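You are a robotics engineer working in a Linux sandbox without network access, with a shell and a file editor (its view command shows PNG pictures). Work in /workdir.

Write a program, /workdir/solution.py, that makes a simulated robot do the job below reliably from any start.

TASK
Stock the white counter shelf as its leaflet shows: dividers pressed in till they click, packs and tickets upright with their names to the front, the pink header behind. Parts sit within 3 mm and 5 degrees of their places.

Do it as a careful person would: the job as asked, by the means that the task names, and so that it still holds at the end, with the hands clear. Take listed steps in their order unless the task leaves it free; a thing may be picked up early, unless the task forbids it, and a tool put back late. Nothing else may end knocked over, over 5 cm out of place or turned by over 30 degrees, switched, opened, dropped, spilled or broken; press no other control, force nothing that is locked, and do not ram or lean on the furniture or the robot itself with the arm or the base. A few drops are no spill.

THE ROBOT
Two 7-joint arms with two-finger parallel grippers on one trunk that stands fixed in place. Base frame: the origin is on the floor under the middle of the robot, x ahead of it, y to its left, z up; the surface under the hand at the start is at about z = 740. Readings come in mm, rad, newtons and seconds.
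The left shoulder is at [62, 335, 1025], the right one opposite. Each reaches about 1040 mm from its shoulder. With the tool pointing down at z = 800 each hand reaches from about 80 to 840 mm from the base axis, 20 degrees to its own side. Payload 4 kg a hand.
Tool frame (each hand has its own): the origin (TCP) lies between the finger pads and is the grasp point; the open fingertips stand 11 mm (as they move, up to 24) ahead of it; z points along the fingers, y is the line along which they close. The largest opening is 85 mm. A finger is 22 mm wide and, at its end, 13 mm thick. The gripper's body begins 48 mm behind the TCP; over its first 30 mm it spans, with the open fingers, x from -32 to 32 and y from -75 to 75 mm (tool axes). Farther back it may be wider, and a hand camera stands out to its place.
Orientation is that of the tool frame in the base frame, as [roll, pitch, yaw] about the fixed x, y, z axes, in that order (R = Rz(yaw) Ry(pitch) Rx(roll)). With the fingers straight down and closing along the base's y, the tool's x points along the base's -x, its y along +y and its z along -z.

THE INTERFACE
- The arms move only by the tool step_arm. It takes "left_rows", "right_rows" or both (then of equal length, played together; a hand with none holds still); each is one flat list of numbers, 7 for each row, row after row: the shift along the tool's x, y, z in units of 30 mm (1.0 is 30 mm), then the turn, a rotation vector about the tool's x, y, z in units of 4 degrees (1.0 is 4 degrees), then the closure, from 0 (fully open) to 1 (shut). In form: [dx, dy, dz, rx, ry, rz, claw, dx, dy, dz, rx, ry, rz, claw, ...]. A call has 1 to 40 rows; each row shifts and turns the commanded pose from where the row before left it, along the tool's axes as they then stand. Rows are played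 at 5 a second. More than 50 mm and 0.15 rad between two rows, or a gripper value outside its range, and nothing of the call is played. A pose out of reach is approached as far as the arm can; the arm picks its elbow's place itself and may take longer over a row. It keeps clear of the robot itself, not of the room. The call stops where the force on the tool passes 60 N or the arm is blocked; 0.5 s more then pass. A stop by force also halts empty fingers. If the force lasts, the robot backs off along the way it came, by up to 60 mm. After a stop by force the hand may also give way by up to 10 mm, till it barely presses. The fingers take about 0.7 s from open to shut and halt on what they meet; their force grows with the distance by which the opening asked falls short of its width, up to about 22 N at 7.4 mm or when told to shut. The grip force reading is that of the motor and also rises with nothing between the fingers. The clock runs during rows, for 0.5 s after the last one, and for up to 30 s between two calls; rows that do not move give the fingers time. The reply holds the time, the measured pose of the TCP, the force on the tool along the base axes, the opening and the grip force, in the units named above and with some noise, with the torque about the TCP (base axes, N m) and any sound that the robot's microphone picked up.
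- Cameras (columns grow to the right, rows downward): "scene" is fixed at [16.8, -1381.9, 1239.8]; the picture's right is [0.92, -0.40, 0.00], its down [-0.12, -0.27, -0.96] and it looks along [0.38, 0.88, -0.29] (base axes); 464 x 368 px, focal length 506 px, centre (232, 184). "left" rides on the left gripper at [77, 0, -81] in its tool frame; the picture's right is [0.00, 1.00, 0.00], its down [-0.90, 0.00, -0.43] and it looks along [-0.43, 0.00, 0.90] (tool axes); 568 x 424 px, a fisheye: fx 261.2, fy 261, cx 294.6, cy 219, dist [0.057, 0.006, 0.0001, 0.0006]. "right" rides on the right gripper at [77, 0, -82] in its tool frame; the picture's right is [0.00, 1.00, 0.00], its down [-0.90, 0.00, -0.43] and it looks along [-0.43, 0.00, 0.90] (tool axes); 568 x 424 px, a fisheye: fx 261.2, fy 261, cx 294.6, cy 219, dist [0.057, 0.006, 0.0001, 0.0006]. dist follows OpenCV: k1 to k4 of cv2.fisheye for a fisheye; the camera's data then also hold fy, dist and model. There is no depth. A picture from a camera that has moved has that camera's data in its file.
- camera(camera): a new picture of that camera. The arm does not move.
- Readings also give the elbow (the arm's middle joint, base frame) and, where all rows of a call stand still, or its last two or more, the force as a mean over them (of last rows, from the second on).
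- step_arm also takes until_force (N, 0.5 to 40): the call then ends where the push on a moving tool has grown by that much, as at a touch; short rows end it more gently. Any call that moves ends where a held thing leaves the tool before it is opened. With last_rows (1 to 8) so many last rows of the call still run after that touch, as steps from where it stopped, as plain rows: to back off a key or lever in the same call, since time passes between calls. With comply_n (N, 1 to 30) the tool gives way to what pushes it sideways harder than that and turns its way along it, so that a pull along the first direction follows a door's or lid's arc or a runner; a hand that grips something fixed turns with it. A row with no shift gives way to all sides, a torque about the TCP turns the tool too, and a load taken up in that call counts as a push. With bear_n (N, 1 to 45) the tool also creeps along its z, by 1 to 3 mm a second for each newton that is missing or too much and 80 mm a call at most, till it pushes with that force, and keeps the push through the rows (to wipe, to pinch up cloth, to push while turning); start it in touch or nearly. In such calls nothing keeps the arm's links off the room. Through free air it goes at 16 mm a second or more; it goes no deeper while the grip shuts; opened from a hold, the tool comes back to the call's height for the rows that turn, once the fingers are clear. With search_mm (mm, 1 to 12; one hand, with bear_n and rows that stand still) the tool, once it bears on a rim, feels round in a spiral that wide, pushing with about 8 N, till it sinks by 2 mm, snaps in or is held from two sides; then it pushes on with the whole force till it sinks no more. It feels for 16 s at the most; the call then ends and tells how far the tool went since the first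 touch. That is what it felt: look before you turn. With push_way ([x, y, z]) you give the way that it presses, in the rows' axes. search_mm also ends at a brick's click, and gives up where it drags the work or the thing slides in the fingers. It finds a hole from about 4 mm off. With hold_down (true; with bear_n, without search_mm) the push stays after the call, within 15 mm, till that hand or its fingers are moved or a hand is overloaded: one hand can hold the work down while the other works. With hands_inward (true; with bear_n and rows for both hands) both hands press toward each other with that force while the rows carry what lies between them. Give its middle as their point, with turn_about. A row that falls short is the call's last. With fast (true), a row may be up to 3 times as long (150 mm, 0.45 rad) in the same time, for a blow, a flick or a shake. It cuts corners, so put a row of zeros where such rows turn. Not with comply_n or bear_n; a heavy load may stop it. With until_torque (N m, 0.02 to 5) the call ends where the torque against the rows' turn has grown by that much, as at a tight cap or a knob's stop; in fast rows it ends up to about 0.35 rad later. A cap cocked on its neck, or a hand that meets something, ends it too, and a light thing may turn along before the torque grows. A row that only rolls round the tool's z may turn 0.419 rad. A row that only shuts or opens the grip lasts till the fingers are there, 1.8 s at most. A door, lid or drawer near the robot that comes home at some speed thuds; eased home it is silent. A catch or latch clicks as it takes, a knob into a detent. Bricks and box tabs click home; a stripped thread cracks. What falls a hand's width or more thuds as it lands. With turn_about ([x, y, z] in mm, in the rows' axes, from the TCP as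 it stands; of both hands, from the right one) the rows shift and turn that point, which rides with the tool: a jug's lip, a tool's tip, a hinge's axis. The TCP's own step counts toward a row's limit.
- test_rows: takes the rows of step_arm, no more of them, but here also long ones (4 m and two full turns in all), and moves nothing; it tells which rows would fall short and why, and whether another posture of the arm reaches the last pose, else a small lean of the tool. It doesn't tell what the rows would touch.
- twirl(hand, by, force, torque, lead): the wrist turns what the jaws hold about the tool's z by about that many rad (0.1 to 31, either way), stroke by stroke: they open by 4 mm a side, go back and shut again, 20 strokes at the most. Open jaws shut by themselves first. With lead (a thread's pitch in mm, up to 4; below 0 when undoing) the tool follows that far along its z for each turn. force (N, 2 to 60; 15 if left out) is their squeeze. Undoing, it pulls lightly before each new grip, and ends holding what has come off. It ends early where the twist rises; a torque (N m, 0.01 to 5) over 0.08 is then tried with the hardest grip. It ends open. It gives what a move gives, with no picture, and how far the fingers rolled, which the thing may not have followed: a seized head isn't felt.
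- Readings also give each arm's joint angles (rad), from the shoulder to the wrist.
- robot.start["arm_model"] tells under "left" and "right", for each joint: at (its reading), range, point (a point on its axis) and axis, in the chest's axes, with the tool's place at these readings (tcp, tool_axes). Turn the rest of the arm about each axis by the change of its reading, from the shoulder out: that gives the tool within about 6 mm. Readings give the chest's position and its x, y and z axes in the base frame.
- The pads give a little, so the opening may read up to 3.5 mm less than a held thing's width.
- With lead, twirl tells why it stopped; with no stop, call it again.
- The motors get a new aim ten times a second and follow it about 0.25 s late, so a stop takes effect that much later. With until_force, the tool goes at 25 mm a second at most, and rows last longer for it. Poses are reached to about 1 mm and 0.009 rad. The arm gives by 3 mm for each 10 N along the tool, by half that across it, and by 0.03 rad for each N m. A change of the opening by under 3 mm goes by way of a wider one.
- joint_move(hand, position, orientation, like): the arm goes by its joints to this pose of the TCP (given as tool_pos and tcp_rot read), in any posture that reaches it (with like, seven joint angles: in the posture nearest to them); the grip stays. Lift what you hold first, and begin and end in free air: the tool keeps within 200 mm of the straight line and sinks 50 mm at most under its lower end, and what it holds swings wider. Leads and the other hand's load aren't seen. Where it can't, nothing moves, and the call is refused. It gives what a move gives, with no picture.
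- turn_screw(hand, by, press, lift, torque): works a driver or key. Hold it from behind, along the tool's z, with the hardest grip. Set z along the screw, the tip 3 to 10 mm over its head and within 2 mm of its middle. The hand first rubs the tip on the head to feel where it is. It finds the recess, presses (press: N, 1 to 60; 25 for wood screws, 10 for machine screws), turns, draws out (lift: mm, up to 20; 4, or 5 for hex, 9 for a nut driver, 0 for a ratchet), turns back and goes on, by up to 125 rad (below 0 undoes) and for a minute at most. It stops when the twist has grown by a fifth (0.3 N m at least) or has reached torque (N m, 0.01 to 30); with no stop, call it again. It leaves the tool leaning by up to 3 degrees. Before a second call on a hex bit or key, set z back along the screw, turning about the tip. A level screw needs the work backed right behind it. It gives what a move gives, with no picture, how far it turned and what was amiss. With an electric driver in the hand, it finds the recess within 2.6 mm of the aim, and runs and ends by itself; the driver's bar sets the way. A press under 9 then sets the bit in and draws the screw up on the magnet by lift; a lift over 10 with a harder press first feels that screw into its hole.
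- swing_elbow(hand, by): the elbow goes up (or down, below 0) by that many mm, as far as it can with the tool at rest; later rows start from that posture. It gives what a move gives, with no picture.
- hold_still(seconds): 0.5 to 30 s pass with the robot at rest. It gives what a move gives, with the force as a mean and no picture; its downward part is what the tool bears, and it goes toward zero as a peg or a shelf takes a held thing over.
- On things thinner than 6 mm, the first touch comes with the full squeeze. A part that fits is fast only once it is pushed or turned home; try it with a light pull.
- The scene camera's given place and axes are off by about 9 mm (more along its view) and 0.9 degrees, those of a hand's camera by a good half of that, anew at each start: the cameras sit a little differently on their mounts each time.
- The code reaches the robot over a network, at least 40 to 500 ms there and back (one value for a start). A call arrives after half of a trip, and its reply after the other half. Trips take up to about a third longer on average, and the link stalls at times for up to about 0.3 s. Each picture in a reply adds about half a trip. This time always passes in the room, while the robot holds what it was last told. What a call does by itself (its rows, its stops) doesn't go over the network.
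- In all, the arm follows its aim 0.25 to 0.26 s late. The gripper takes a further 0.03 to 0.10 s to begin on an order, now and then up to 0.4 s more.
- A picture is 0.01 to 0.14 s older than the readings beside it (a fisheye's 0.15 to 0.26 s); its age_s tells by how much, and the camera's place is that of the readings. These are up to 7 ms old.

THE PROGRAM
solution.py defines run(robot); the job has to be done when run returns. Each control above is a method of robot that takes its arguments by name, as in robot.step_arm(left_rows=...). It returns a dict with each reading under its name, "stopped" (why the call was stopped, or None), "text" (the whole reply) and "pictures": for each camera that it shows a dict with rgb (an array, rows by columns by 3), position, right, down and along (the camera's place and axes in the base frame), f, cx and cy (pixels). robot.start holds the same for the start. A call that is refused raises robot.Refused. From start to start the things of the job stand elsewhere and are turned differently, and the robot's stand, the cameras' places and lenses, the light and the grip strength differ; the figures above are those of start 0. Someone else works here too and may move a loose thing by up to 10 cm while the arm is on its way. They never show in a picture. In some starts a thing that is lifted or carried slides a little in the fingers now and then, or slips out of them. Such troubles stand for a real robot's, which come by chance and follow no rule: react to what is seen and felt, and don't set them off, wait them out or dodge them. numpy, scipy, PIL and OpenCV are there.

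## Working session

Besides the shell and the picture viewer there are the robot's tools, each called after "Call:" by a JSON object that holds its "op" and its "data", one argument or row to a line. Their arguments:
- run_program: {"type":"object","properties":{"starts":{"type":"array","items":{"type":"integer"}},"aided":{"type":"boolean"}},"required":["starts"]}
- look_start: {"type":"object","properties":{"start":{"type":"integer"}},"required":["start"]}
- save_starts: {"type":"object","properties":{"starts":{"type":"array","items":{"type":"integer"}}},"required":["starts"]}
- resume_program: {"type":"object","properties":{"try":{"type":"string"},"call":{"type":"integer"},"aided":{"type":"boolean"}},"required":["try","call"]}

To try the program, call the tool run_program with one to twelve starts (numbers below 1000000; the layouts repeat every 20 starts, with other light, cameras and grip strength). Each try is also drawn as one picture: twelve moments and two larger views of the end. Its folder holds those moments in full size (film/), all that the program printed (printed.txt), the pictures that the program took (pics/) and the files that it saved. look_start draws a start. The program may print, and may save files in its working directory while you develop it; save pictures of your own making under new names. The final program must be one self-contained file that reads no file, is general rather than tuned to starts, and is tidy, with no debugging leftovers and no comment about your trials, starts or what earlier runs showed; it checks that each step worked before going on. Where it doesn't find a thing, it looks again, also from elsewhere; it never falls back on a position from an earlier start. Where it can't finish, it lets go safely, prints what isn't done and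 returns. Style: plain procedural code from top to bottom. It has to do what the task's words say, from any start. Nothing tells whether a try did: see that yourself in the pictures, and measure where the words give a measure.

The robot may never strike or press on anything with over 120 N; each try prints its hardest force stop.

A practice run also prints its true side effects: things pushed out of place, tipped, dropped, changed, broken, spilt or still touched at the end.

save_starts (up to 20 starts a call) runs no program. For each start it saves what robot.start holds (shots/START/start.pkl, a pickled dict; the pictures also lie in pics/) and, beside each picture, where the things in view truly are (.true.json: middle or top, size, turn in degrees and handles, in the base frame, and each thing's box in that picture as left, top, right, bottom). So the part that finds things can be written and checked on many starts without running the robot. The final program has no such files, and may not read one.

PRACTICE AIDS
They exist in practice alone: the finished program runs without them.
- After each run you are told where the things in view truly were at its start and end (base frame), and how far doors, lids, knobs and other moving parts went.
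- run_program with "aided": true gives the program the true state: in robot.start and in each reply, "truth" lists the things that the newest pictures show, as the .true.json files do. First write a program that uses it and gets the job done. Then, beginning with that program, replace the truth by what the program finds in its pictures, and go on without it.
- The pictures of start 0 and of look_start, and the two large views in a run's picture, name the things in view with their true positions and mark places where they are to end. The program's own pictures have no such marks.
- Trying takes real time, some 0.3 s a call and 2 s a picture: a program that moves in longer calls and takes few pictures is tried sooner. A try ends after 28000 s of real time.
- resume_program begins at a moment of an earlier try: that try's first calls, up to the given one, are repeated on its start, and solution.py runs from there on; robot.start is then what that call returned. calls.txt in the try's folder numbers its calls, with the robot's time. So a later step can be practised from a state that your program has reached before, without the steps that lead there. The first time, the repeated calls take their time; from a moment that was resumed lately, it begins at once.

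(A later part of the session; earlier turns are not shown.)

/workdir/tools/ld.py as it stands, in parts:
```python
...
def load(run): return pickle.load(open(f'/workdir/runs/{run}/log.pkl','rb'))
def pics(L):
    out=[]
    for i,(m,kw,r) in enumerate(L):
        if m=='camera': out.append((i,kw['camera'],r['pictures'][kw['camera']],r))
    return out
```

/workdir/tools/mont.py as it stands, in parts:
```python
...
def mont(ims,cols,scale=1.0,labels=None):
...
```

```bash
cd /workdir && ls -la . dev tools view | head -120 && cat dev/p1_base.py
```

```text
.:
total 44
drwxr-xr-x  9 agent agent 4096 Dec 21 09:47 .
drwxr-xr-x 22 root  root  4096 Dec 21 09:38 ..
drwxr-xr-x  2 agent agent 4096 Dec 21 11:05 dev
drwxr-xr-x  2 agent agent 4096 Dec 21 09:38 pics
drwxr-xr-x 31 agent agent 4096 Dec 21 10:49 runs
drwxr-xr-x 62 agent agent 4096 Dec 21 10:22 shots
-rw-r--r--  1 agent agent 7131 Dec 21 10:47 solution.py
drwxr-xr-x  3 agent agent 4096 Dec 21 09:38 start0
drwxr-xr-x  2 agent agent 4096 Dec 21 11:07 tools
drwxr-xr-x  2 agent agent 4096 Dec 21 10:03 view

dev:
total 64
drwxr-xr-x 2 agent agent  4096 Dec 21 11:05 .
drwxr-xr-x 9 agent agent  4096 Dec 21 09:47 ..
-rw-r--r-- 1 agent agent  3804 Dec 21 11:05 p1_base.py
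-rw-r--r-- 1 agent agent 12551 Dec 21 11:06 p2_see.py
-rw-r--r-- 1 agent agent  1339 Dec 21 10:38 rec.py
-rw-r--r-- 1 agent agent  1313 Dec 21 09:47 x1.py
-rw-r--r-- 1 agent agent  2071 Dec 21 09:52 x2.py
-rw-r--r-- 1 agent agent  1007 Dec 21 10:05 x3.py
-rw-r--r-- 1 agent agent  1299 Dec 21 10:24 x4.py
-rw-r--r-- 1 agent agent  2968 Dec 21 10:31 x5.py
-rw-r--r-- 1 agent agent  3430 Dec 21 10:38 x6.py
-rw-r--r-- 1 agent agent  2003 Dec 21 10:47 x7.py
-rw-r--r-- 1 agent agent  2757 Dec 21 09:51 xlib.py

tools:
total 64
drwxr-xr-x 2 agent agent 4096 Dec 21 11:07 .
drwxr-xr-x 9 agent agent 4096 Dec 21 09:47 ..
-rw-r--r-- 1 agent agent 1986 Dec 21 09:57 ba.py
-rw-r--r-- 1 agent agent 1560 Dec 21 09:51 geo.py
-rw-r--r-- 1 agent agent  783 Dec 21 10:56 hist.py
-rw-r--r-- 1 agent agent  261 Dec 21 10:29 ld.py
-rw-r--r-- 1 agent agent 1468 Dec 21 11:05 lib.py
-rw-r--r-- 1 agent agent  843 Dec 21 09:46 mont.py
-rw-r--r-- 1 agent agent 5902 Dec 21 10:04 shelffit.py
-rw-r--r-- 1 agent agent 1114 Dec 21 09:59 shelfmeas.py
-rw-r--r-- 1 agent agent  703 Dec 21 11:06 t1.py
-rw-r--r-- 1 agent agent 2385 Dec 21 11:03 t2.py
-rw-r--r-- 1 agent agent  664 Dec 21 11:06 t3.py
-rw-r--r-- 1 agent agent 1623 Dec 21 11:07 t4.py
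-rw-r--r-- 1 agent agent  598 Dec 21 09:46 truth.py

view:
total 21716
drwxr-xr-x 2 agent agent     4096 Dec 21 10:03 .
drwxr-xr-x 9 agent agent     4096 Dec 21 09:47 ..
-rw-r--r-- 1 agent agent  2650135 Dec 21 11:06 a.png
-rw-r--r-- 1 agent agent  2285335 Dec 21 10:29 b.png
-rw-r--r-- 1 agent agent      176 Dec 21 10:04 corr0.npy
-rw-r--r-- 1 agent agent 17280128 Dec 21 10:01 panel.npy
-rw-r--r-- 1 agent agent      896 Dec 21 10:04 shelf0.pkl
import numpy as np
import cv2
from scipy.spatial.transform import Rotation

inv = np.linalg.inv
norm = np.linalg.norm

FULL_OPENING = 85.0
HANDS = ('right', 'left')
YAW_MIDDLE = {'right': -135.0, 'left': 150.0}

robot = None
reading = {}
asked_opening = {}
mount = {}
wood_tone = {}


def shift(x=0.0, y=0.0, z=0.0):
    T = np.eye(4)
    T[:3, 3] = x, y, z
    return T


def turn(axis, degrees):
    T = np.eye(4)
    T[:3, :3] = Rotation.from_euler(axis, degrees, degrees=True).as_matrix()
    return T


def twist(v):
    """The pose given by a shift (mm) and a rotation vector (rad)."""
    T = shift(*v[:3])
    T[:3, :3] = cv2.Rodrigues(np.array(v[3:6], float))[0]
    return T


def rotvec(T):
    return Rotation.from_matrix(T[:3, :3]).as_rotvec()


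def apply(T, points):
    return np.asarray(points, float) @ T[:3, :3].T + T[:3, 3]


def heading(T):
    """The turn about the vertical, in degrees, judged by the pose's y axis."""
    return np.degrees(np.arctan2(-T[0, 1], T[1, 1]))


def apart(A, B):
    """Distance (mm) and angle (degrees) between two poses."""
    return norm(A[:3, 3] - B[:3, 3]), np.degrees(norm(rotvec(inv(A) @ B)))


DOWN = turn('y', 180)


def pointing_down(x, y, z, yaw):
    return shift(x, y, z) @ turn('z', yaw) @ DOWN


def tool(hand):
    T = shift(*reading[hand + '_tool_pos'])
    T[:3, :3] = Rotation.from_euler('xyz', reading[hand + '_tcp_rot']).as_matrix()
    return T


def opening(hand):
    return reading[hand + '_gripper_width']


def wrist_yaw(hand, T):
    """The tool's heading, counted within the one turn that this wrist can make."""
    return (heading(T) - YAW_MIDDLE[hand] + 180) % 360 - 180 + YAW_MIDDLE[hand]


def stretch(hand, A, B, speed):
    """Poses, one a row, that lead straight from A to B and start and end gently."""
    yaw_a, yaw_b = wrist_yaw(hand, A), wrist_yaw(hand, B)
    lean_a, lean_b = turn('z', -yaw_a) @ A, turn('z', -yaw_b) @ B
    lean = rotvec(inv(lean_a) @ lean_b)
    length = max(norm(B[:3, 3] - A[:3, 3]), 320 * (np.radians(abs(yaw_b - yaw_a)) + norm(lean)))
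    sizes = np.ones(1)
    while sizes.sum() < length:
        k = np.arange(len(sizes) + 1)
        sizes = np.minimum(speed, np.minimum(6 * 2.0 ** k, 1.5 * 2.0 ** k[::-1]))
    poses = []
    for s in np.cumsum(sizes) / sizes.sum():
        T = turn('z', yaw_a + s * (yaw_b - yaw_a)) @ lean_a @ twist(np.r_[0, 0, 0, s * lean])
        T[:3, 3] = A[:3, 3] + s * (B[:3, 3] - A[:3, 3])
        poses.append(T)
    return poses


def rows_through(hand, poses):
    """The rows that take the tool from where it is through these poses."""
    rows = []
    for A, B in zip([tool(hand)] + poses, poses):
        step = inv(A) @ B
        closure = 1 - asked_opening[hand] / FULL_OPENING
        rows.append([*(step[:3, 3] / 30), *(np.degrees(rotvec(step)) / 4), closure])
    return rows


def play(hand, rows, **options):
    """Plays the rows and tells whether they ran to their end."""
    for i in range(0, len(rows), 40):
        flat = [float(v) for row in rows[i:i + 40] for v in row]
        reply = robot.step_arm(**{hand + '_rows': flat}, **options)
        reading.clear()
        reading.update(reply)
        if reply['stopped']:
            return False
    return True


def move(hand, *goals, speed=45.0, **options):
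    poses = [tool(hand)]
    for goal in goals:
        poses += stretch(hand, poses[-1], goal, speed)
    return play(hand, rows_through(hand, poses[1:] + poses[-1:]), **options)


def set_opening(hand, width):
    asked_opening[hand] = float(np.clip(width, 0, FULL_OPENING))
    play(hand, rows_through(hand, [tool(hand)] * 2))


def begin(the_robot):
    global robot
    robot = the_robot
    reading.update(robot.start)
    for hand in HANDS:
        asked_opening[hand] = FULL_OPENING
        mount[hand] = np.eye(4)
```

```bash
cd /workdir && cat dev/p2_see.py && cat dev/rec.py
```

```text
# Shapes. A box is its lowest and its highest corner. The shelf's frame lies on the table under the
# middle of its lanes, a part's frame in its middle; x is the width, y points to the back, z up.

TABLE = 740.0
LANES = {'white': -144.0, 'yellow': -48.0, 'blue': 48.0, 'black': 144.0}
CORNERS = np.array([[x, y, z] for x in (0, 1) for y in (0, 1) for z in (0, 1)])


def box(x0, x1, y0, y1, z0, z1):
    return np.array([[x0, y0, z0], [x1, y1, z1]], float)


def centred(*size):
    return np.outer([-0.5, 0.5], size)


def grown(b, by):
    return b + np.outer([-1, 1], np.ones(3) * by)


def corners(b):
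    return b[0] + CORNERS * (b[1] - b[0])


def lattice(b, step):
    """Points that fill a box up to its faces."""
    axes = [np.linspace(low, high, int(np.ceil((high - low) / step)) + 1) for low, high in b.T]
    return np.stack(np.meshgrid(*axes), -1).reshape(-1, 3)


def frame_of(b, step):
    """Points along a box's twelve edges."""
    points = lattice(b, step)
    return points[(np.isclose(points, b[0]) | np.isclose(points, b[1])).sum(1) >= 2]


def pillow(size, power=(4.0, 7.0)):
    """Points on a box with bulging faces and round edges."""
    p = lattice(centred(2, 2, 2), 0.2)
    p = p[abs(p).max(1) > 0.99]
    radius = norm(np.c_[norm(p[:, :2], power[0], axis=1), p[:, 2]], power[1], axis=1)
    return p / radius[:, None] * size / 2


def blade():
    arc = np.radians(np.arange(0, 91, 18))
    side = np.r_[[[61.5, -18]], np.c_[49.5 + 12 * np.cos(arc), 14 + 12 * np.sin(arc)]]
    return np.array([[x, sign * y, z] for x in (-1.5, 1.5) for sign in (-1, 1) for y, z in side])


SHELF_WALLS = [box(-196, 196, -80.5, 73.5, 0, 10), box(-196, 196, -66.5, -62.5, 0, 28),
               box(-196, -192, -66.5, 62.5, 0, 60), box(192, 196, -66.5, 62.5, 0, 60),
               box(-196, 196, 62.5, 73.5, 0, 75), box(-93.7, 93.7, 62.5, 73.5, 0, 91)]
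SHELF_WALLS += [box(u - 31.4, u + 31.4, -79.9, -70.1, 0, 22) for u in LANES.values()]
SHELF_SLOTS = [box(-91.2, 91.2, 64.8, 71.2, 75, 91)]
SHELF_SLOTS += [box(u - 28.8, u + 28.8, -77.3, -72.7, 11, 22) for u in LANES.values()]
SHELF_BOXES = SHELF_WALLS + [box(-192, 192, -62.5, 62.5, 0, 24)]

SIZE = {'divider': (12, 123, 52), 'pack': (77, 44, 71.5), 'ticket': (56, 3, 36), 'header': (180, 4, 62)}
PIECES = {'divider': [blade(), corners(box(-6, 6, -61.5, 61.5, -26, -18))],
          'pack': [pillow(SIZE['pack'])],
          'ticket': [corners(centred(*SIZE['ticket']))],
          'header': [corners(centred(*SIZE['header']))],
          'shelf': [corners(b) for b in SHELF_BOXES]}
BOXES = {kind: [np.array([p.min(0), p.max(0)]) for p in pieces] for kind, pieces in PIECES.items()}


def gripper_boxes(width):
    """Boxes in the tool frame that hold the fingers, their links and the gripper's body."""
    w = width / 2
    tip = 24.3 - 57 * (1 - np.sqrt(1 - ((w - 6) / 57) ** 2))
    side = [box(-11, 11, w, w + 13, tip - 20, tip), box(-11, 11, w, w + 16, tip - 40, tip - 20),
            box(-14, 14, w, w + 32, tip - 58, tip - 40), box(-20, 20, 0.6 * w, w + 10, tip - 75, tip - 45),
            box(-20, 20, 12, 72, -100, tip - 66)]
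    return side + [b[::-1] * [0, -1, 0] + b * [1, 0, 1] for b in side] + [box(-38, 38, -45, 45, -150, -72)]


# Pictures. Colours are told apart by log(R/G), log(G/B) and log brightness, all taken against the
# table's wood; each shade has a middle and a spread.

SHADES = [('wood', (0, 0, 0), (0.06, 0.08, 0.45)), ('wood', (0.12, 0.1, -0.6), (0.06, 0.1, 0.4)),
          ('white', (-0.22, -0.35, 0.4), (0.08, 0.08, 0.4)),
          ('black', (-0.2, -0.32, -0.9), (0.1, 0.12, 0.35)), ('black', (-0.05, -0.05, -1.5), (0.12, 0.2, 0.25)),
          ('blue', (-0.66, -0.63, 0.15), (0.14, 0.09, 0.5)), ('yellow', (-0.08, 0.38, 0.15), (0.06, 0.14, 0.5)),
          ('pink', (0.55, -0.62, 0.1), (0.22, 0.13, 0.5)), ('teal', (-0.7, -0.28, -0.1), (0.2, 0.07, 0.5)),
          ('orange', (0.22, 0.08, 0.4), (0.08, 0.12, 0.3))]


def look(hand):
    picture = robot.camera(camera=hand)['pictures'][hand]
    pose = shift(*picture['position'])
    pose[:3, :3] = Rotation.from_matrix(np.c_[picture['right'], picture['down'], picture['along']]).as_matrix()
    view = {'hand': hand, 'pose': pose, 'picture': picture, 'tool': tool(hand), 'opening': opening(hand)}
    r, g, b = np.log(cv2.GaussianBlur(picture['rgb'].astype(np.float32), (0, 0), 0.6) + 6).transpose(2, 0, 1)
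    tone = np.dstack([r - g, g - b, (r + g + b) / 3])
    if hand not in wood_tone:
        wood_tone[hand] = np.median(tone[(abs(r - g - 0.28) < 0.2) & (abs(g - b - 0.42) < 0.24)], 0)
    view['tone'] = tone - wood_tone[hand]
    return view


def share(view, colours):
    """For each pixel, how likely it is to be of one of these colours."""
    if 'shades' not in view:
        odds = [(1 + (((view['tone'] - np.float32(middle)) / np.float32(spread)) ** 2).sum(2) / 6) ** -5
                for _, middle, spread in SHADES]
        view['shades'] = (255 * np.array(odds) / sum(odds)).astype(np.uint8)
    return view['shades'][[name in colours for name, _, _ in SHADES]].sum(0, np.float32) / 255


def eye(view):
    return view['pose'] @ mount[view['hand']]


def project(view, points, camera=None):
    picture = view['picture']
    p = apply(inv(eye(view) if camera is None else camera), points)
    r = np.hypot(p[..., 0], p[..., 1]) + 1e-9
    angle = np.arctan2(r, p[..., 2])
    scale = angle * np.polyval([*picture['dist'][::-1], 1], angle ** 2) / r
    return p[..., :2] * scale[..., None] * [picture['f'], picture['fy']] + [picture['cx'] - 0.5, picture['cy'] - 0.5]


def sample(image, pixels, mode=cv2.INTER_LINEAR):
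    return cv2.remap(image, pixels.astype(np.float32), None, mode)


def crosses(points, origins, boxes):
    """Which of the segments from the points to the origins pass through a box."""
    way = origins - points + 1e-9
    hit = np.zeros(way.shape[:-1], bool)
    for low, high in boxes:
        a, b = (low - points) / way, (high - points) / way
        enter, leave = np.minimum(a, b).max(-1), np.maximum(a, b).min(-1)
        hit |= (leave > np.maximum(enter, 0)) & (enter < 1)
    return hit


def hidden(points, origin, pose, boxes, margin):
    return crosses(apply(inv(pose), points), apply(inv(pose), origin), [grown(b, margin) for b in boxes])


def cover(mask, view, pose, boxes):
    """Clears the pixels of the mask in which these boxes appear."""
    for b in boxes:
        pixels = project(view, apply(pose, frame_of(b, 25)))
        cv2.fillConvexPoly(mask, cv2.convexHull(np.round(pixels).astype(np.int32)), 0)


def clear_pixels(view):
    """A mask of the pixels that show neither the gripper nor the dark rim of the lens."""
    if 'clear' not in view:
        picture = view['picture']
        mask = np.zeros(picture['rgb'].shape[:2], np.uint8)
        cv2.circle(mask, (round(picture['cx']), round(picture['cy'])), round(1.12 * picture['f']), 1, -1)
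        cover(mask, view, view['tool'], gripper_boxes(view['opening']))
        view['clear'] = cv2.erode(mask, np.ones((5, 5), np.uint8), borderValue=0)
    return view['clear']


# Fitting shapes to the edges in pictures.

def along_ring(ring, step):
    """Points along a closed chain of corners, each with the chain's direction there."""
    ways = np.roll(ring, -1, 0) - ring
    lengths = norm(ways, axis=1) + 1e-9
    ends = np.cumsum(lengths)
    s = np.arange(step / 2, ends[-1], step)
    k = np.searchsorted(ends, s)
    ways = ways[k] / lengths[k, None]
    return ring[k] + (s - ends[k] + lengths[k])[:, None] * ways, ways


def outline(kind, origin, step):
    """Points on a shape's outline as seen from the origin, with the shape to their left."""
    found = []
    for i, piece in enumerate(PIECES[kind]):
        rays = piece - origin
        ahead = (rays / norm(rays, axis=1, keepdims=True)).mean(0)
        first = np.cross(ahead, np.eye(3)[abs(ahead).argmin()])
        flat = rays @ np.c_[first, np.cross(ahead, first)] / (rays @ ahead).clip(1e-3)[:, None]
        hull = cv2.convexHull(flat.astype(np.float32), clockwise=True, returnPoints=False)[:, 0]
        points, ways = along_ring(piece[hull], step)
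        outward = np.cross(points - origin, ways)
        beside = points + 0.7 * outward / (norm(outward, axis=1, keepdims=True) + 1e-9)
        free = ~crosses(origin + 9 * (beside - origin), origin, BOXES[kind][:i] + BOXES[kind][i + 1:])
        found.append((points[free], ways[free]))
    return tuple(np.concatenate(a) for a in zip(*found))


def shelf_rims(origin):
    """Points on those upper edges of the shelf that show from the origin, with the top face to their left."""
    rims = [along_ring(corners(b)[[3, 7, 5, 1]], 5) for b in SHELF_SLOTS]
    for b in SHELF_WALLS:
        points, ways = along_ring(corners(b)[[1, 5, 7, 3]], 5)
        beside = points + np.cross(ways, [0, 0, 1]) - [0, 0, 0.5]
        free = ~crosses(beside, beside + 0.01, SHELF_BOXES)
        rims.append((points[free], ways[free]))
    points, ways = (np.concatenate(a) for a in zip(*rims))
    shown = ~crosses(points, origin, [grown(b, -0.25) for b in SHELF_BOXES])
    return points[shown], ways[shown]


def find_edges(view, image, pose, points, ways, reach):
    """Looks across each predicted edge point for the picture's edge; in a one-channel image, for a rising one.

    Gives the points for which one was found, their edge pixels, the directions across them, and how
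    many points were in view."""
    pixels = project(view, apply(pose, points))
    along = project(view, apply(pose, points + ways)) - pixels
    along /= norm(along, axis=1, keepdims=True) + 1e-9
    across = along[:, ::-1] * [1, -1]
    steps = np.arange(-4 * reach - 2, 4 * reach + 3) / 4
    lines = pixels[:, None] + steps[:, None] * across[:, None]
    if not len(lines):
        return points, pixels, across, 0
    values = sum(sample(image, lines + k * along[:, None], cv2.INTER_CUBIC) for k in (-1, 0, 1)) / 3
    change = values[:, 4:] - values[:, :-4]
    strength = change if image.ndim == 2 else norm(change, axis=2) / np.sqrt(3)
    k = strength[:, 1:-1].argmax(1) + 1
    before, peak, after = (strength[np.arange(len(k)), k + i] for i in (-1, 0, 1))
    offset = steps[k + 2] + 0.125 * (before - after) / (before - 2 * peak + after - 1e-9)
    seen = sample(clear_pixels(view), lines, cv2.INTER_NEAREST).all(1)
    found = seen & (peak > 4) & (peak > before) & (peak >= after)
    return points[found], (pixels + offset[:, None] * across)[found], across[found], seen.sum()


def solve(errors, start, give, scale):
    """Robust least squares; give tells how far each unknown may be expected to lie from zero."""
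    x, free = np.array(start, float), np.flatnonzero(give)
    prior = (0.7 / np.asarray(give, float)[free]) ** 2
    for _ in range(4):
        e = errors(x)
        J = np.array([(errors(x + 1e-5 * d) - e) / 1e-5 for d in np.eye(len(x))[free]]).T
        weighted = J.T / (1 + (e / scale) ** 2)
        x[free] -= np.linalg.solve(weighted @ J + np.diag(prior), weighted @ e + prior * x[free])
    return x, errors(x)


def edge_errors(matches, pose, mounts):
    return np.concatenate([((project(view, apply(pose, points), view['pose'] @ mounts[view['hand']]) - pixels)
                            * across).sum(1) for view, points, pixels, across, _ in matches])


def fit_shelf(views, guess):
    """Fits the shelf's pose, and with it how the cameras of these views sit on their mounts.

    The outline against the wood gives the rough fit, the rims the fine one."""
    x = np.zeros(18)
    give = [30, 30, 0, 0, 0, 0.2] + [3, 3, 5, 0.007, 0.007, 0.007] * 2
    for rough, reach in ((True, 20), (True, 10), (True, 5), (False, 3), (False, 3), (False, 2), (False, 1.5)):
        pose, matches = guess @ twist(x), []
        for view in views:
            origin = apply(inv(pose), eye(view)[:3, 3])
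            if rough:
                points, ways = outline('shelf', origin, 4)
                image = -20 * share(view, ['wood'])
            else:
                points, ways = shelf_rims(origin)
                image = view['picture']['rgb'][..., 2].astype(np.float32)
            matches.append((view, *find_edges(view, image, pose, points, ways, reach)))
        x, e = solve(lambda x: edge_errors(matches, guess @ twist(x), dict(zip(HANDS, map(twist, (x[6:], x[12:]))))),
                     x, give, 0.25 * reach)
        mount.update(zip(HANDS, map(twist, (x[6:], x[12:]))))
        for view in views:
            view.pop('clear', None)
    return guess @ twist(x), (abs(e) < 1).sum() / max(1, sum(match[-1] for match in matches))


# ---- development recorder (not part of the final program) ----
import pickle as _pickle, traceback as _tb, builtins as _b
_LOG = []
_TXT = []
def note(*a):
    _TXT.append('[%d] ' % (len(_LOG) - 1) + ' '.join(str(np.round(x, 2).tolist()) if isinstance(x, (np.ndarray, float, np.floating)) else str(x) for x in a))
class _Rec:
    def __init__(self, r):
        self._r = r; self.start = r.start; self.Refused = r.Refused
        _LOG.append(('start', {}, r.start))
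    def __getattr__(self, name):
        def f(**kw):
            try:
                out = getattr(self._r, name)(**kw)
            except self._r.Refused as e:
                _LOG.append((name, kw, {'refused': str(e)})); note('REFUSED', name, e); raise
            _LOG.append((name, kw, out))
            extra = [l for l in out['text'].split('\n') if not l.startswith(('t:', 'left', 'right', 'chest', 'taken', 'stops so far', 'stopped in'))]
            if name != 'test_rows' and (extra or out.get('stopped')): note('   >>', out.get('stopped'), extra)
            return out
        return f
_run = run
def run(robot):
    try:
        _run(_Rec(robot))
    except Exception:
        _TXT.append(_tb.format_exc()); print(_tb.format_exc()[-700:])
    finally:
        _pickle.dump(_LOG, open('log.pkl', 'wb')); open('notes.txt', 'w').write('\n'.join(_TXT) + '\n')
```

```bash
cd /workdir && cat tools/lib.py tools/ld.py tools/hist.py tools/t1.py tools/mont.py tools/truth.py; cat dev/x7.py
```

```text
import sys,types,pickle,os
sys.path.insert(0,'/workdir/tools')
from ld import *
from mont import mont
import cv2
def module(parts=('p1_base','p2_see')):
    M=types.ModuleType('M'); src='\n\n'.join(open(f'/workdir/dev/{p}.py').read() for p in parts)
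    open('/tmp/M.py','w').write(src); exec(compile(src,'/tmp/M.py','exec'),M.__dict__); M.note=lambda *a:None; return M
class Fake:
    def __init__(s,r): s.r=r
    def camera(s,camera): return s.r
def views_of(M,L):
    V=[]
    M.wood_tone.clear()
    for h in M.HANDS: M.mount[h]=np.eye(4)
    for i,(m,kw,r) in enumerate(L):
        if 'right_tool_pos' in r: M.reading.clear(); M.reading.update(r)
        if m=='camera' and kw['camera']!='scene':
            M.robot=Fake(r); v=M.look(kw['camera']); v['i']=i; v['truth']=r.get('truth'); V.append(v)
    return V
def all_truth(L):
    d={}
    for m,kw,r in L:
        for t in r.get('truth',[]): d[(t['name'],tuple(t['centre']))]=t
    return list(d.values())
def draw(M,v,pts,scale=1.5,col=(0,0,255),im=None,r=.9):
    if im is None: im=cv2.resize(v['picture']['rgb'][...,::-1],None,fx=scale,fy=scale,interpolation=cv2.INTER_CUBIC)
    for p in (M.project(v,pts) if pts.shape[1]==3 else pts):
        if abs(p).max()<3000: cv2.circle(im,tuple(np.round(((p+.5)*scale-.5)*16).astype(int).tolist()),int(r*16),col,-1,cv2.LINE_AA,4)
    return im
SURVEY=['008_start%d'%s for s in(14,15,22,33,39,45,48,52)]
np.set_printoptions(suppress=True,linewidth=200,precision=3)
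import pickle,numpy as np
def load(run): return pickle.load(open(f'/workdir/runs/{run}/log.pkl','rb'))
def pics(L):
    out=[]
    for i,(m,kw,r) in enumerate(L):
        if m=='camera': out.append((i,kw['camera'],r['pictures'][kw['camera']],r))
    return out
import sys;sys.path.insert(0,'/workdir/tools')
from ld import *
def hist(run,a,b,name,h='right'):
    L=load(run);last=None
    for i in range(a,b):
        m,kw,r=L[i]
        if r.get(h+'_tool_pos'): last=np.array(r[h+'_tool_pos'])
        c=[t for t in r.get('truth',[]) if name in t['name']]
        c=sorted(c,key=lambda t:np.linalg.norm(np.array(t['centre'])-last))[:1] if last is not None else c
        print(i,m[:6],len(kw.get(h+'_rows',[]))//7,r.get('t'),r.get(h+'_tool_pos'),r.get(h+'_gripper_width'),r.get(h+'_grasp_force'),[(t['centre'],t['yaw'],t['tilt']) for t in c],(r.get('stopped') or '')[:70],[l for l in r['text'].split('\n') if 'heard' in l or 'short' in l])
if __name__=='__main__': hist(sys.argv[1],int(sys.argv[2]),int(sys.argv[3]),sys.argv[4],*sys.argv[5:])
from lib import *
import time
M=module()
for run in SURVEY:
    L=load(run);V=views_of(M,L);t=[t for t in all_truth(L) if 'shelf' in t['name']][0]
    G=M.shift(*t['centre'][:2],740)@M.turn('z',t['yaw'])@M.shift(0,2,0)
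    res=[]
    for idx in([2,3,5,6,7],[15,16,17],[2,3,5,6,7,15,16,17]):
        for h in M.HANDS: M.mount[h]=np.eye(4)
        t0=time.time();S,q=M.fit_shelf([V[i] for i in idx],G@M.twist([3,-3,0,0,0,.02]))
        h='left' if idx[0]==15 else 'right'
        print(run,len(idx),(M.inv(G)@S)[:2,3],round(M.heading(S)-t['yaw'],2),round(q,2),M.mount[h][:3,3],M.rotvec(M.mount[h])*1000,round(time.time()-t0,1))
    pickle.dump((S,dict(M.mount)),open(f'/workdir/runs/{run}/cal.pkl','wb'))
import cv2,numpy as np,sys
def mont(ims,cols,scale=1.0,labels=None):
    ims=[cv2.imread(i) if isinstance(i,str) else i for i in ims]
    ims=[cv2.resize(i,None,fx=scale,fy=scale,interpolation=cv2.INTER_CUBIC if scale>1 else cv2.INTER_AREA) for i in ims]
    ims=[i if i.ndim==3 else cv2.cvtColor(i,cv2.COLOR_GRAY2BGR) for i in ims]
    h=max(i.shape[0] for i in ims);w=max(i.shape[1] for i in ims)
    rows=(len(ims)+cols-1)//cols
    out=np.zeros((rows*h,cols*w,3),np.uint8)
    for k,i in enumerate(ims):
        r,c=divmod(k,cols); out[r*h:r*h+i.shape[0],c*w:c*w+i.shape[1]]=i
        if labels: cv2.putText(out,str(labels[k]),(c*w+4,r*h+16),0,0.55,(0,255,0),1,cv2.LINE_AA)
    return out
if __name__=='__main__':
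    cv2.imwrite(sys.argv[1],mont(sys.argv[4:],int(sys.argv[2]),float(sys.argv[3]),[s.split('/')[-1] for s in sys.argv[4:]]))
import json,glob,sys
def truth(s):
    out={}
    for c in ['scene','right','left']:
        d=json.load(open(f'/workdir/shots/{s}/pics/000_{c}.true.json'))
        for t in d['things']:
            out[(t['name'],tuple(t['centre']))]=t
    return sorted(out.values(),key=lambda t:(t['name'],t['centre'][1]))
if __name__=='__main__':
    for s in map(int,sys.argv[1:]):
        print('start',s)
        for t in truth(s):
            print('  ',t['name'],t['centre'],t['size'],t['yaw'],t['tilt'],{k:v for k,v in t.items() if k not in('name','centre','size','yaw','tilt','box','foot_top_z')} or '')
def run(r):
    begin(r); h='right'
    T=r.start['truth']
    def pose(t,z=None): return shift(t['centre'][0],t['centre'][1],t['foot_top_z'][0])@turn('z',t['yaw'])
    move('left',pointing_down(330,430,1020,45))
    sh=[t for t in T if 'shelf' in t['name']][0]['centre']
    todo=[t for t in T if 'divider' in t['name']]+[t for t in T if 'pack' in t['name'] and t['centre'][1]<-250]+[t for t in T if 'ticket' in t['name'] and t['centre'][1]<100][:2]+[t for t in T if 'header' in t['name']]
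    k=0
    for t in todo:
        n=t['name']
        if 'divider' in n: g,w=shift(0,0,48)@turn('z',-90)@DOWN,24
        elif 'pack' in n: g,w=shift(0,0,(78,66)[k%2])@DOWN,62; k+=1
        elif 'ticket' in n: g,w=shift(0,0,36)@turn('z',90)@DOWN,64
        else: g,w=shift(0,0,56)@DOWN,24
        G=pose(t)@g
        if not -250<wrist_yaw(h,G)<5: g=g@turn('z',180); G=pose(t)@g
        asked_opening[h]=w
        move(h,shift(z=130)@G); robot.camera(camera=h)
        c=[q for q in _LOG[-1][2]['truth'] if q['name']==n]
        if not c: continue
        t2=min(c,key=lambda q:norm(np.subtract(q['centre'],t['centre'])))
        if norm(np.subtract(t2['centre'],t['centre']))>2: note('MOVED',t,t2)
        if t2['tilt']>2: continue
        G=pose(t2)@g
        move(h,shift(z=130)@G,G); set_opening(h,0); note('PICK',n,np.round(g[2,3]),opening(h))
        def st(tag):
            c=[q for q in reading['truth'] if q['name']==n]
            if not c: return
            q=min(c,key=lambda q:norm(np.subtract(q['centre'],tool(h)[:3,3])))
            p=apply(inv(tool(h)),q['centre']); note('  ',tag,reading['t'],np.round(p,1),q['tilt'],round(opening(h),1))
        st('grip')
        A=shift(z=130)@G; B=A.copy(); B[:2,3]=(t2['centre'][0]+30,t2['centre'][1]*0.3-60)
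        ok=True
        for tag,P in (('lift',A),('carry',B),('wait',B),('back',A),('down',shift(z=14)@G)):
            ok=move(h,P); st(tag)
            if not ok: break
        if ok: move(h,G,speed=3,until_force=3); set_opening(h,w); move(h,A)
```

```bash
cd /workdir && ls runs runs/011_start8 runs/011_start8/film | head -80; python tools/truth.py 0 8; cat dev/x3.py dev/x6.py; cat > /tmp/v.py <<'E'
import sys; sys.path.insert(0,'/workdir/tools')
from lib import *
L=load('008_start14')
P=pics(L)
ims=[p[2]['rgb'][...,::-1] for p in P if p[1]!='scene']
cv2.imwrite('view/a.png',mont([ims[i] for i in (0,1,2,4,8,10,11,13,15)],3,1.0,[0,1,2,4,8,10,11,13,15]))
E
python /tmp/v.py
```

```text
runs:
002_start1
003_start0
004_start0
005_start0
005_start1
005_start2
005_start3
008_start14
008_start15
008_start22
008_start33
008_start39
008_start45
008_start48
008_start52
009_start0
010_start0
011_start0
011_start1
011_start10
011_start11
011_start2
011_start3
011_start4
011_start5
011_start6
011_start7
011_start8
011_start9

runs/011_start8:
calls.txt
film
film.png
log.pkl
notes.txt
pics
printed.txt
solution.py

runs/011_start8/film:
00_0s.png
01_18s.png
02_35s.png
03_50s.png
04_68s.png
05_84s.png
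06_105s.png
07_121s.png
08_147s.png
09_166s.png
10_200s.png
11_217s.png
start 0
   black lane ticket [287.0, 73.0, 766.0] [56.0, 3.0, 36.0] -90.0 0 
   black travel pack [521.0, -431.0, 776.0] [84.0, 44.0, 72.0] -60.0 0 
   black travel pack [444.0, 268.0, 776.0] [84.0, 44.0, 72.0] 85.0 0 
   blue lane ticket [287.0, -77.0, 766.0] [56.0, 3.0, 36.0] -90.0 0 
   blue travel pack [447.0, -547.0, 776.0] [84.0, 44.0, 71.0] -80.0 0 
   blue travel pack [552.0, 118.0, 776.0] [84.0, 44.0, 71.0] -108.0 0 
   counter shelf [505.0, -152.0, 785.0] [392.0, 156.0, 91.0] -93.0 0 
   lane divider [325.0, -245.0, 766.0] [12.0, 123.0, 52.0] -89.0 0 
   lane divider [307.0, -185.0, 766.0] [12.0, 123.0, 52.0] -103.0 0 
   pink header board [292.0, -475.0, 779.0] [180.0, 4.0, 62.0] -90.0 0 
   white lane ticket [287.0, -2.0, 766.0] [56.0, 3.0, 36.0] -90.0 0 
   white travel pack [412.0, -422.0, 776.0] [84.0, 44.0, 71.0] 171.0 0 
   white travel pack [542.0, 261.0, 776.0] [84.0, 44.0, 71.0] -68.0 0 
   yellow lane ticket [287.0, 148.0, 766.0] [56.0, 3.0, 36.0] -90.0 0 
   yellow travel pack [634.0, -508.0, 776.0] [84.0, 43.0, 72.0] 81.0 0 
   yellow travel pack [440.0, 152.0, 776.0] [84.0, 43.0, 72.0] 13.0 0 
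start 8
   black lane ticket [337.0, 123.0, 766.0] [56.0, 3.0, 36.0] -90.0 0 
   black travel pack [613.0, -370.0, 776.0] [84.0, 44.0, 72.0] -89.0 0 
   black travel pack [442.0, 309.0, 776.0] [84.0, 44.0, 72.0] 101.0 0 
   blue lane ticket [337.0, -27.0, 766.0] [56.0, 3.0, 36.0] -90.0 0 
   blue travel pack [444.0, -467.0, 776.0] [84.0, 44.0, 71.0] 165.0 0 
   blue travel pack [589.0, 200.0, 776.0] [84.0, 44.0, 71.0] 87.0 0 
   counter shelf [560.0, -108.0, 785.0] [392.0, 156.0, 91.0] -93.0 0 
   lane divider [363.0, -154.0, 766.0] [12.0, 123.0, 52.0] -99.0 0 
   lane divider [366.0, -96.0, 766.0] [12.0, 123.0, 52.0] -79.0 0 
   pink header board [342.0, -425.0, 779.0] [180.0, 4.0, 62.0] -90.0 0 
   white lane ticket [337.0, 48.0, 766.0] [56.0, 3.0, 36.0] -90.0 0 
   white travel pack [484.0, -373.0, 776.0] [84.0, 44.0, 71.0] -82.0 0 
   white travel pack [601.0, 321.0, 776.0] [84.0, 44.0, 71.0] -124.0 0 
   yellow lane ticket [337.0, 198.0, 766.0] [56.0, 3.0, 36.0] -90.0 0 
   yellow travel pack [605.0, -502.0, 776.0] [84.0, 43.0, 72.0] 59.0 0 
   yellow travel pack [476.0, 155.0, 776.0] [84.0, 43.0, 72.0] 162.0 0 
def run(robot):
    init(robot)
    h='right'
    def m(d,still=0,step=40,**kw):
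        p=S['cmd'][h][0]+d;R=S['cmd'][h][1]
        rows=rows_to(h,p,R,0,step)+[[0]*7]*still
        r=call(h,rows,**kw);S['cmd'][h]=(p,R)
        print(d,step,kw,'err',(pose(h)[0]-p).round(1),np.degrees(Rot.from_matrix(pose(h)[1]@R.T).as_rotvec()).round(2),r['t'],r['right_ft_force'])
    move(h,[450,-200,950],DOWN)
    for k in range(3): m([0,0,-1])
    for k in range(4): m([0,0,-4])
    for k in range(4): m([0,0,-10])
    for k in range(4): m([0,0,-10*-1])
    for k in range(2): m([0,0,-40]);m([0,0,40])
    for k in range(2): m([0,0,-40],step=4);m([0,0,40],step=4)
    for k in range(2): m([0,0,-20],step=4,until_force=5);m([0,0,20],step=4,until_force=5)
    for k in range(2): m([2,0,0]);m([0,2,0]);m([-2,0,0]);m([0,-2,0])
    for k in range(2): m([.5,0,0]);m([0,.5,0])
    for k in range(2): m([0,0,0],still=4)
    for c in (0.2,0.4,0.45,0.5,0.8,0.9,1.0,0.85):
        r=still(h,1,claw=c); snap(h,'claw')
    dump()
def F(h): return np.array(reading[h+'_ft_force'])
def settle(h,G,tol=0.4):
    for k in range(5):
        if apart(tool(h),G)[0]<tol and apart(tool(h),G)[1]<0.35: break
        move(h,G)
    note('settled',k,np.array(apart(tool(h),G)))
def nudge(h,d,n=1,still=2,**kw):
    A=tool(h); ps=[shift(*(np.array(d)*(i+1)/n))@A for i in range(n)]
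    return play(h,rows_through(h,ps+ps[-1:]*still),**kw)
def run(r):
    begin(r); h='right'
    T=r.start['truth']
    S=shift(506.85,-151.6,740)@turn('z',-93.12)
    def pose(t,z=None): return shift(t['centre'][0],t['centre'][1],t['foot_top_z'][0])@turn('z',t['yaw'])
    def st(tag): note(tag,(inv(S)@tool(h)@inv(g))[:3,3],F(h)@S[:3,:3],np.array(reading[h+'_wrist_torque'])@S[:3,:3],opening(h))
    move('left',pointing_down(330,430,1020,45))
    D=[t for t in T if 'divider' in t['name']]
    for t,u in zip(D,(0,96)):
        g=shift(0,0,48)@turn('z',90)@DOWN
        G=pose(t)@g
        set_opening(h,24)
        move(h,shift(z=100)@G); move(h,G); settle(h,G)
        set_opening(h,0)
        move(h,shift(z=110)@G); robot.camera(camera=h)
        P=S@shift(u,-7,31)@g
        move(h,shift(z=90)@P,P); settle(h,P); 
        if u==0:
            nudge(h,S[:3,1]*5,3); st('v')
            for k in range(12):
                nudge(h,S[:3,1]*.6); st('v')
                if F(h)@S[:3,1]<-14: break
            settle(h,S@shift(u,0,31)@g); st('back')
            nudge(h,[0,0,-8],8,0,until_force=4); st('z'); robot.camera(camera=h)
            for k in range(30):
                nudge(h,[0,0,-1]); st('z')
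                if F(h)[2]>32: break
        else:
            settle(h,S@shift(u,0,31)@g); st('back')
            nudge(h,[0,0,-30],15,0,until_force=3); st('z')
            nudge(h,[0,0,-20],20,0,until_force=30); st('z')
        set_opening(h,20); move(h,shift(z=90)@P); robot.camera(camera=h)
    t=[t for t in T if 'blue travel' in t['name'] and t['centre'][1]<-250][0]; note(t)
    for z in (90,87,84):
        g=shift(0,0,z)@DOWN;G=pose(t)@g
        set_opening(h,65); move(h,shift(z=60)@G) if z==90 else None; move(h,G); settle(h,G); set_opening(h,0); note('pack z',z,opening(h),reading[h+'_grasp_force'],F(h))
    move(h,shift(z=130)@G); robot.camera(camera=h)
    P=S@shift(48,24,22)@g
    move(h,shift(z=100)@P); settle(h,shift(z=100)@P); move(h,P,speed=10); settle(h,P); st('pack'); robot.camera(camera=h)
    nudge(h,S[:3,1]*2,2); st('v')
    for k in range(12):
        nudge(h,S[:3,1]*.6); st('v')
        if F(h)@S[:3,1]<-5: break
    settle(h,S@shift(48,27,22)@g)
    nudge(h,[0,0,-8],8,0,until_force=3); st('z')
    set_opening(h,47.5); st('open'); robot.camera(camera=h)
    move(h,shift(z=20)@tool(h),speed=5); st('up')
    move(h,shift(z=60)@tool(h)); robot.camera(camera=h)
    t=[t for t in T if 'white travel' in t['name'] and t['centre'][1]<-250][0]; note(t)
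    g=shift(0,0,80)@DOWN;G=pose(t)@g
    set_opening(h,65); move(h,shift(z=100)@G); move(h,G); settle(h,G); set_opening(h,0)
    move(h,shift(z=130)@G); robot.camera(camera=h)
    P=S@shift(48,-32,22)@g
    move(h,shift(z=100)@P); settle(h,shift(z=100)@P); move(h,P,speed=10); settle(h,P); st('pack'); robot.camera(camera=h)
    for k in range(8):
        nudge(h,S[:3,1]*.6); st('v')
    nudge(h,[0,0,-8],8,0,until_force=3); st('z')
    set_opening(h,47.5); st('open'); robot.camera(camera=h)
    move(h,shift(z=20)@tool(h),speed=5); st('up')
    move(h,shift(z=60)@tool(h)); robot.camera(camera=h)
```

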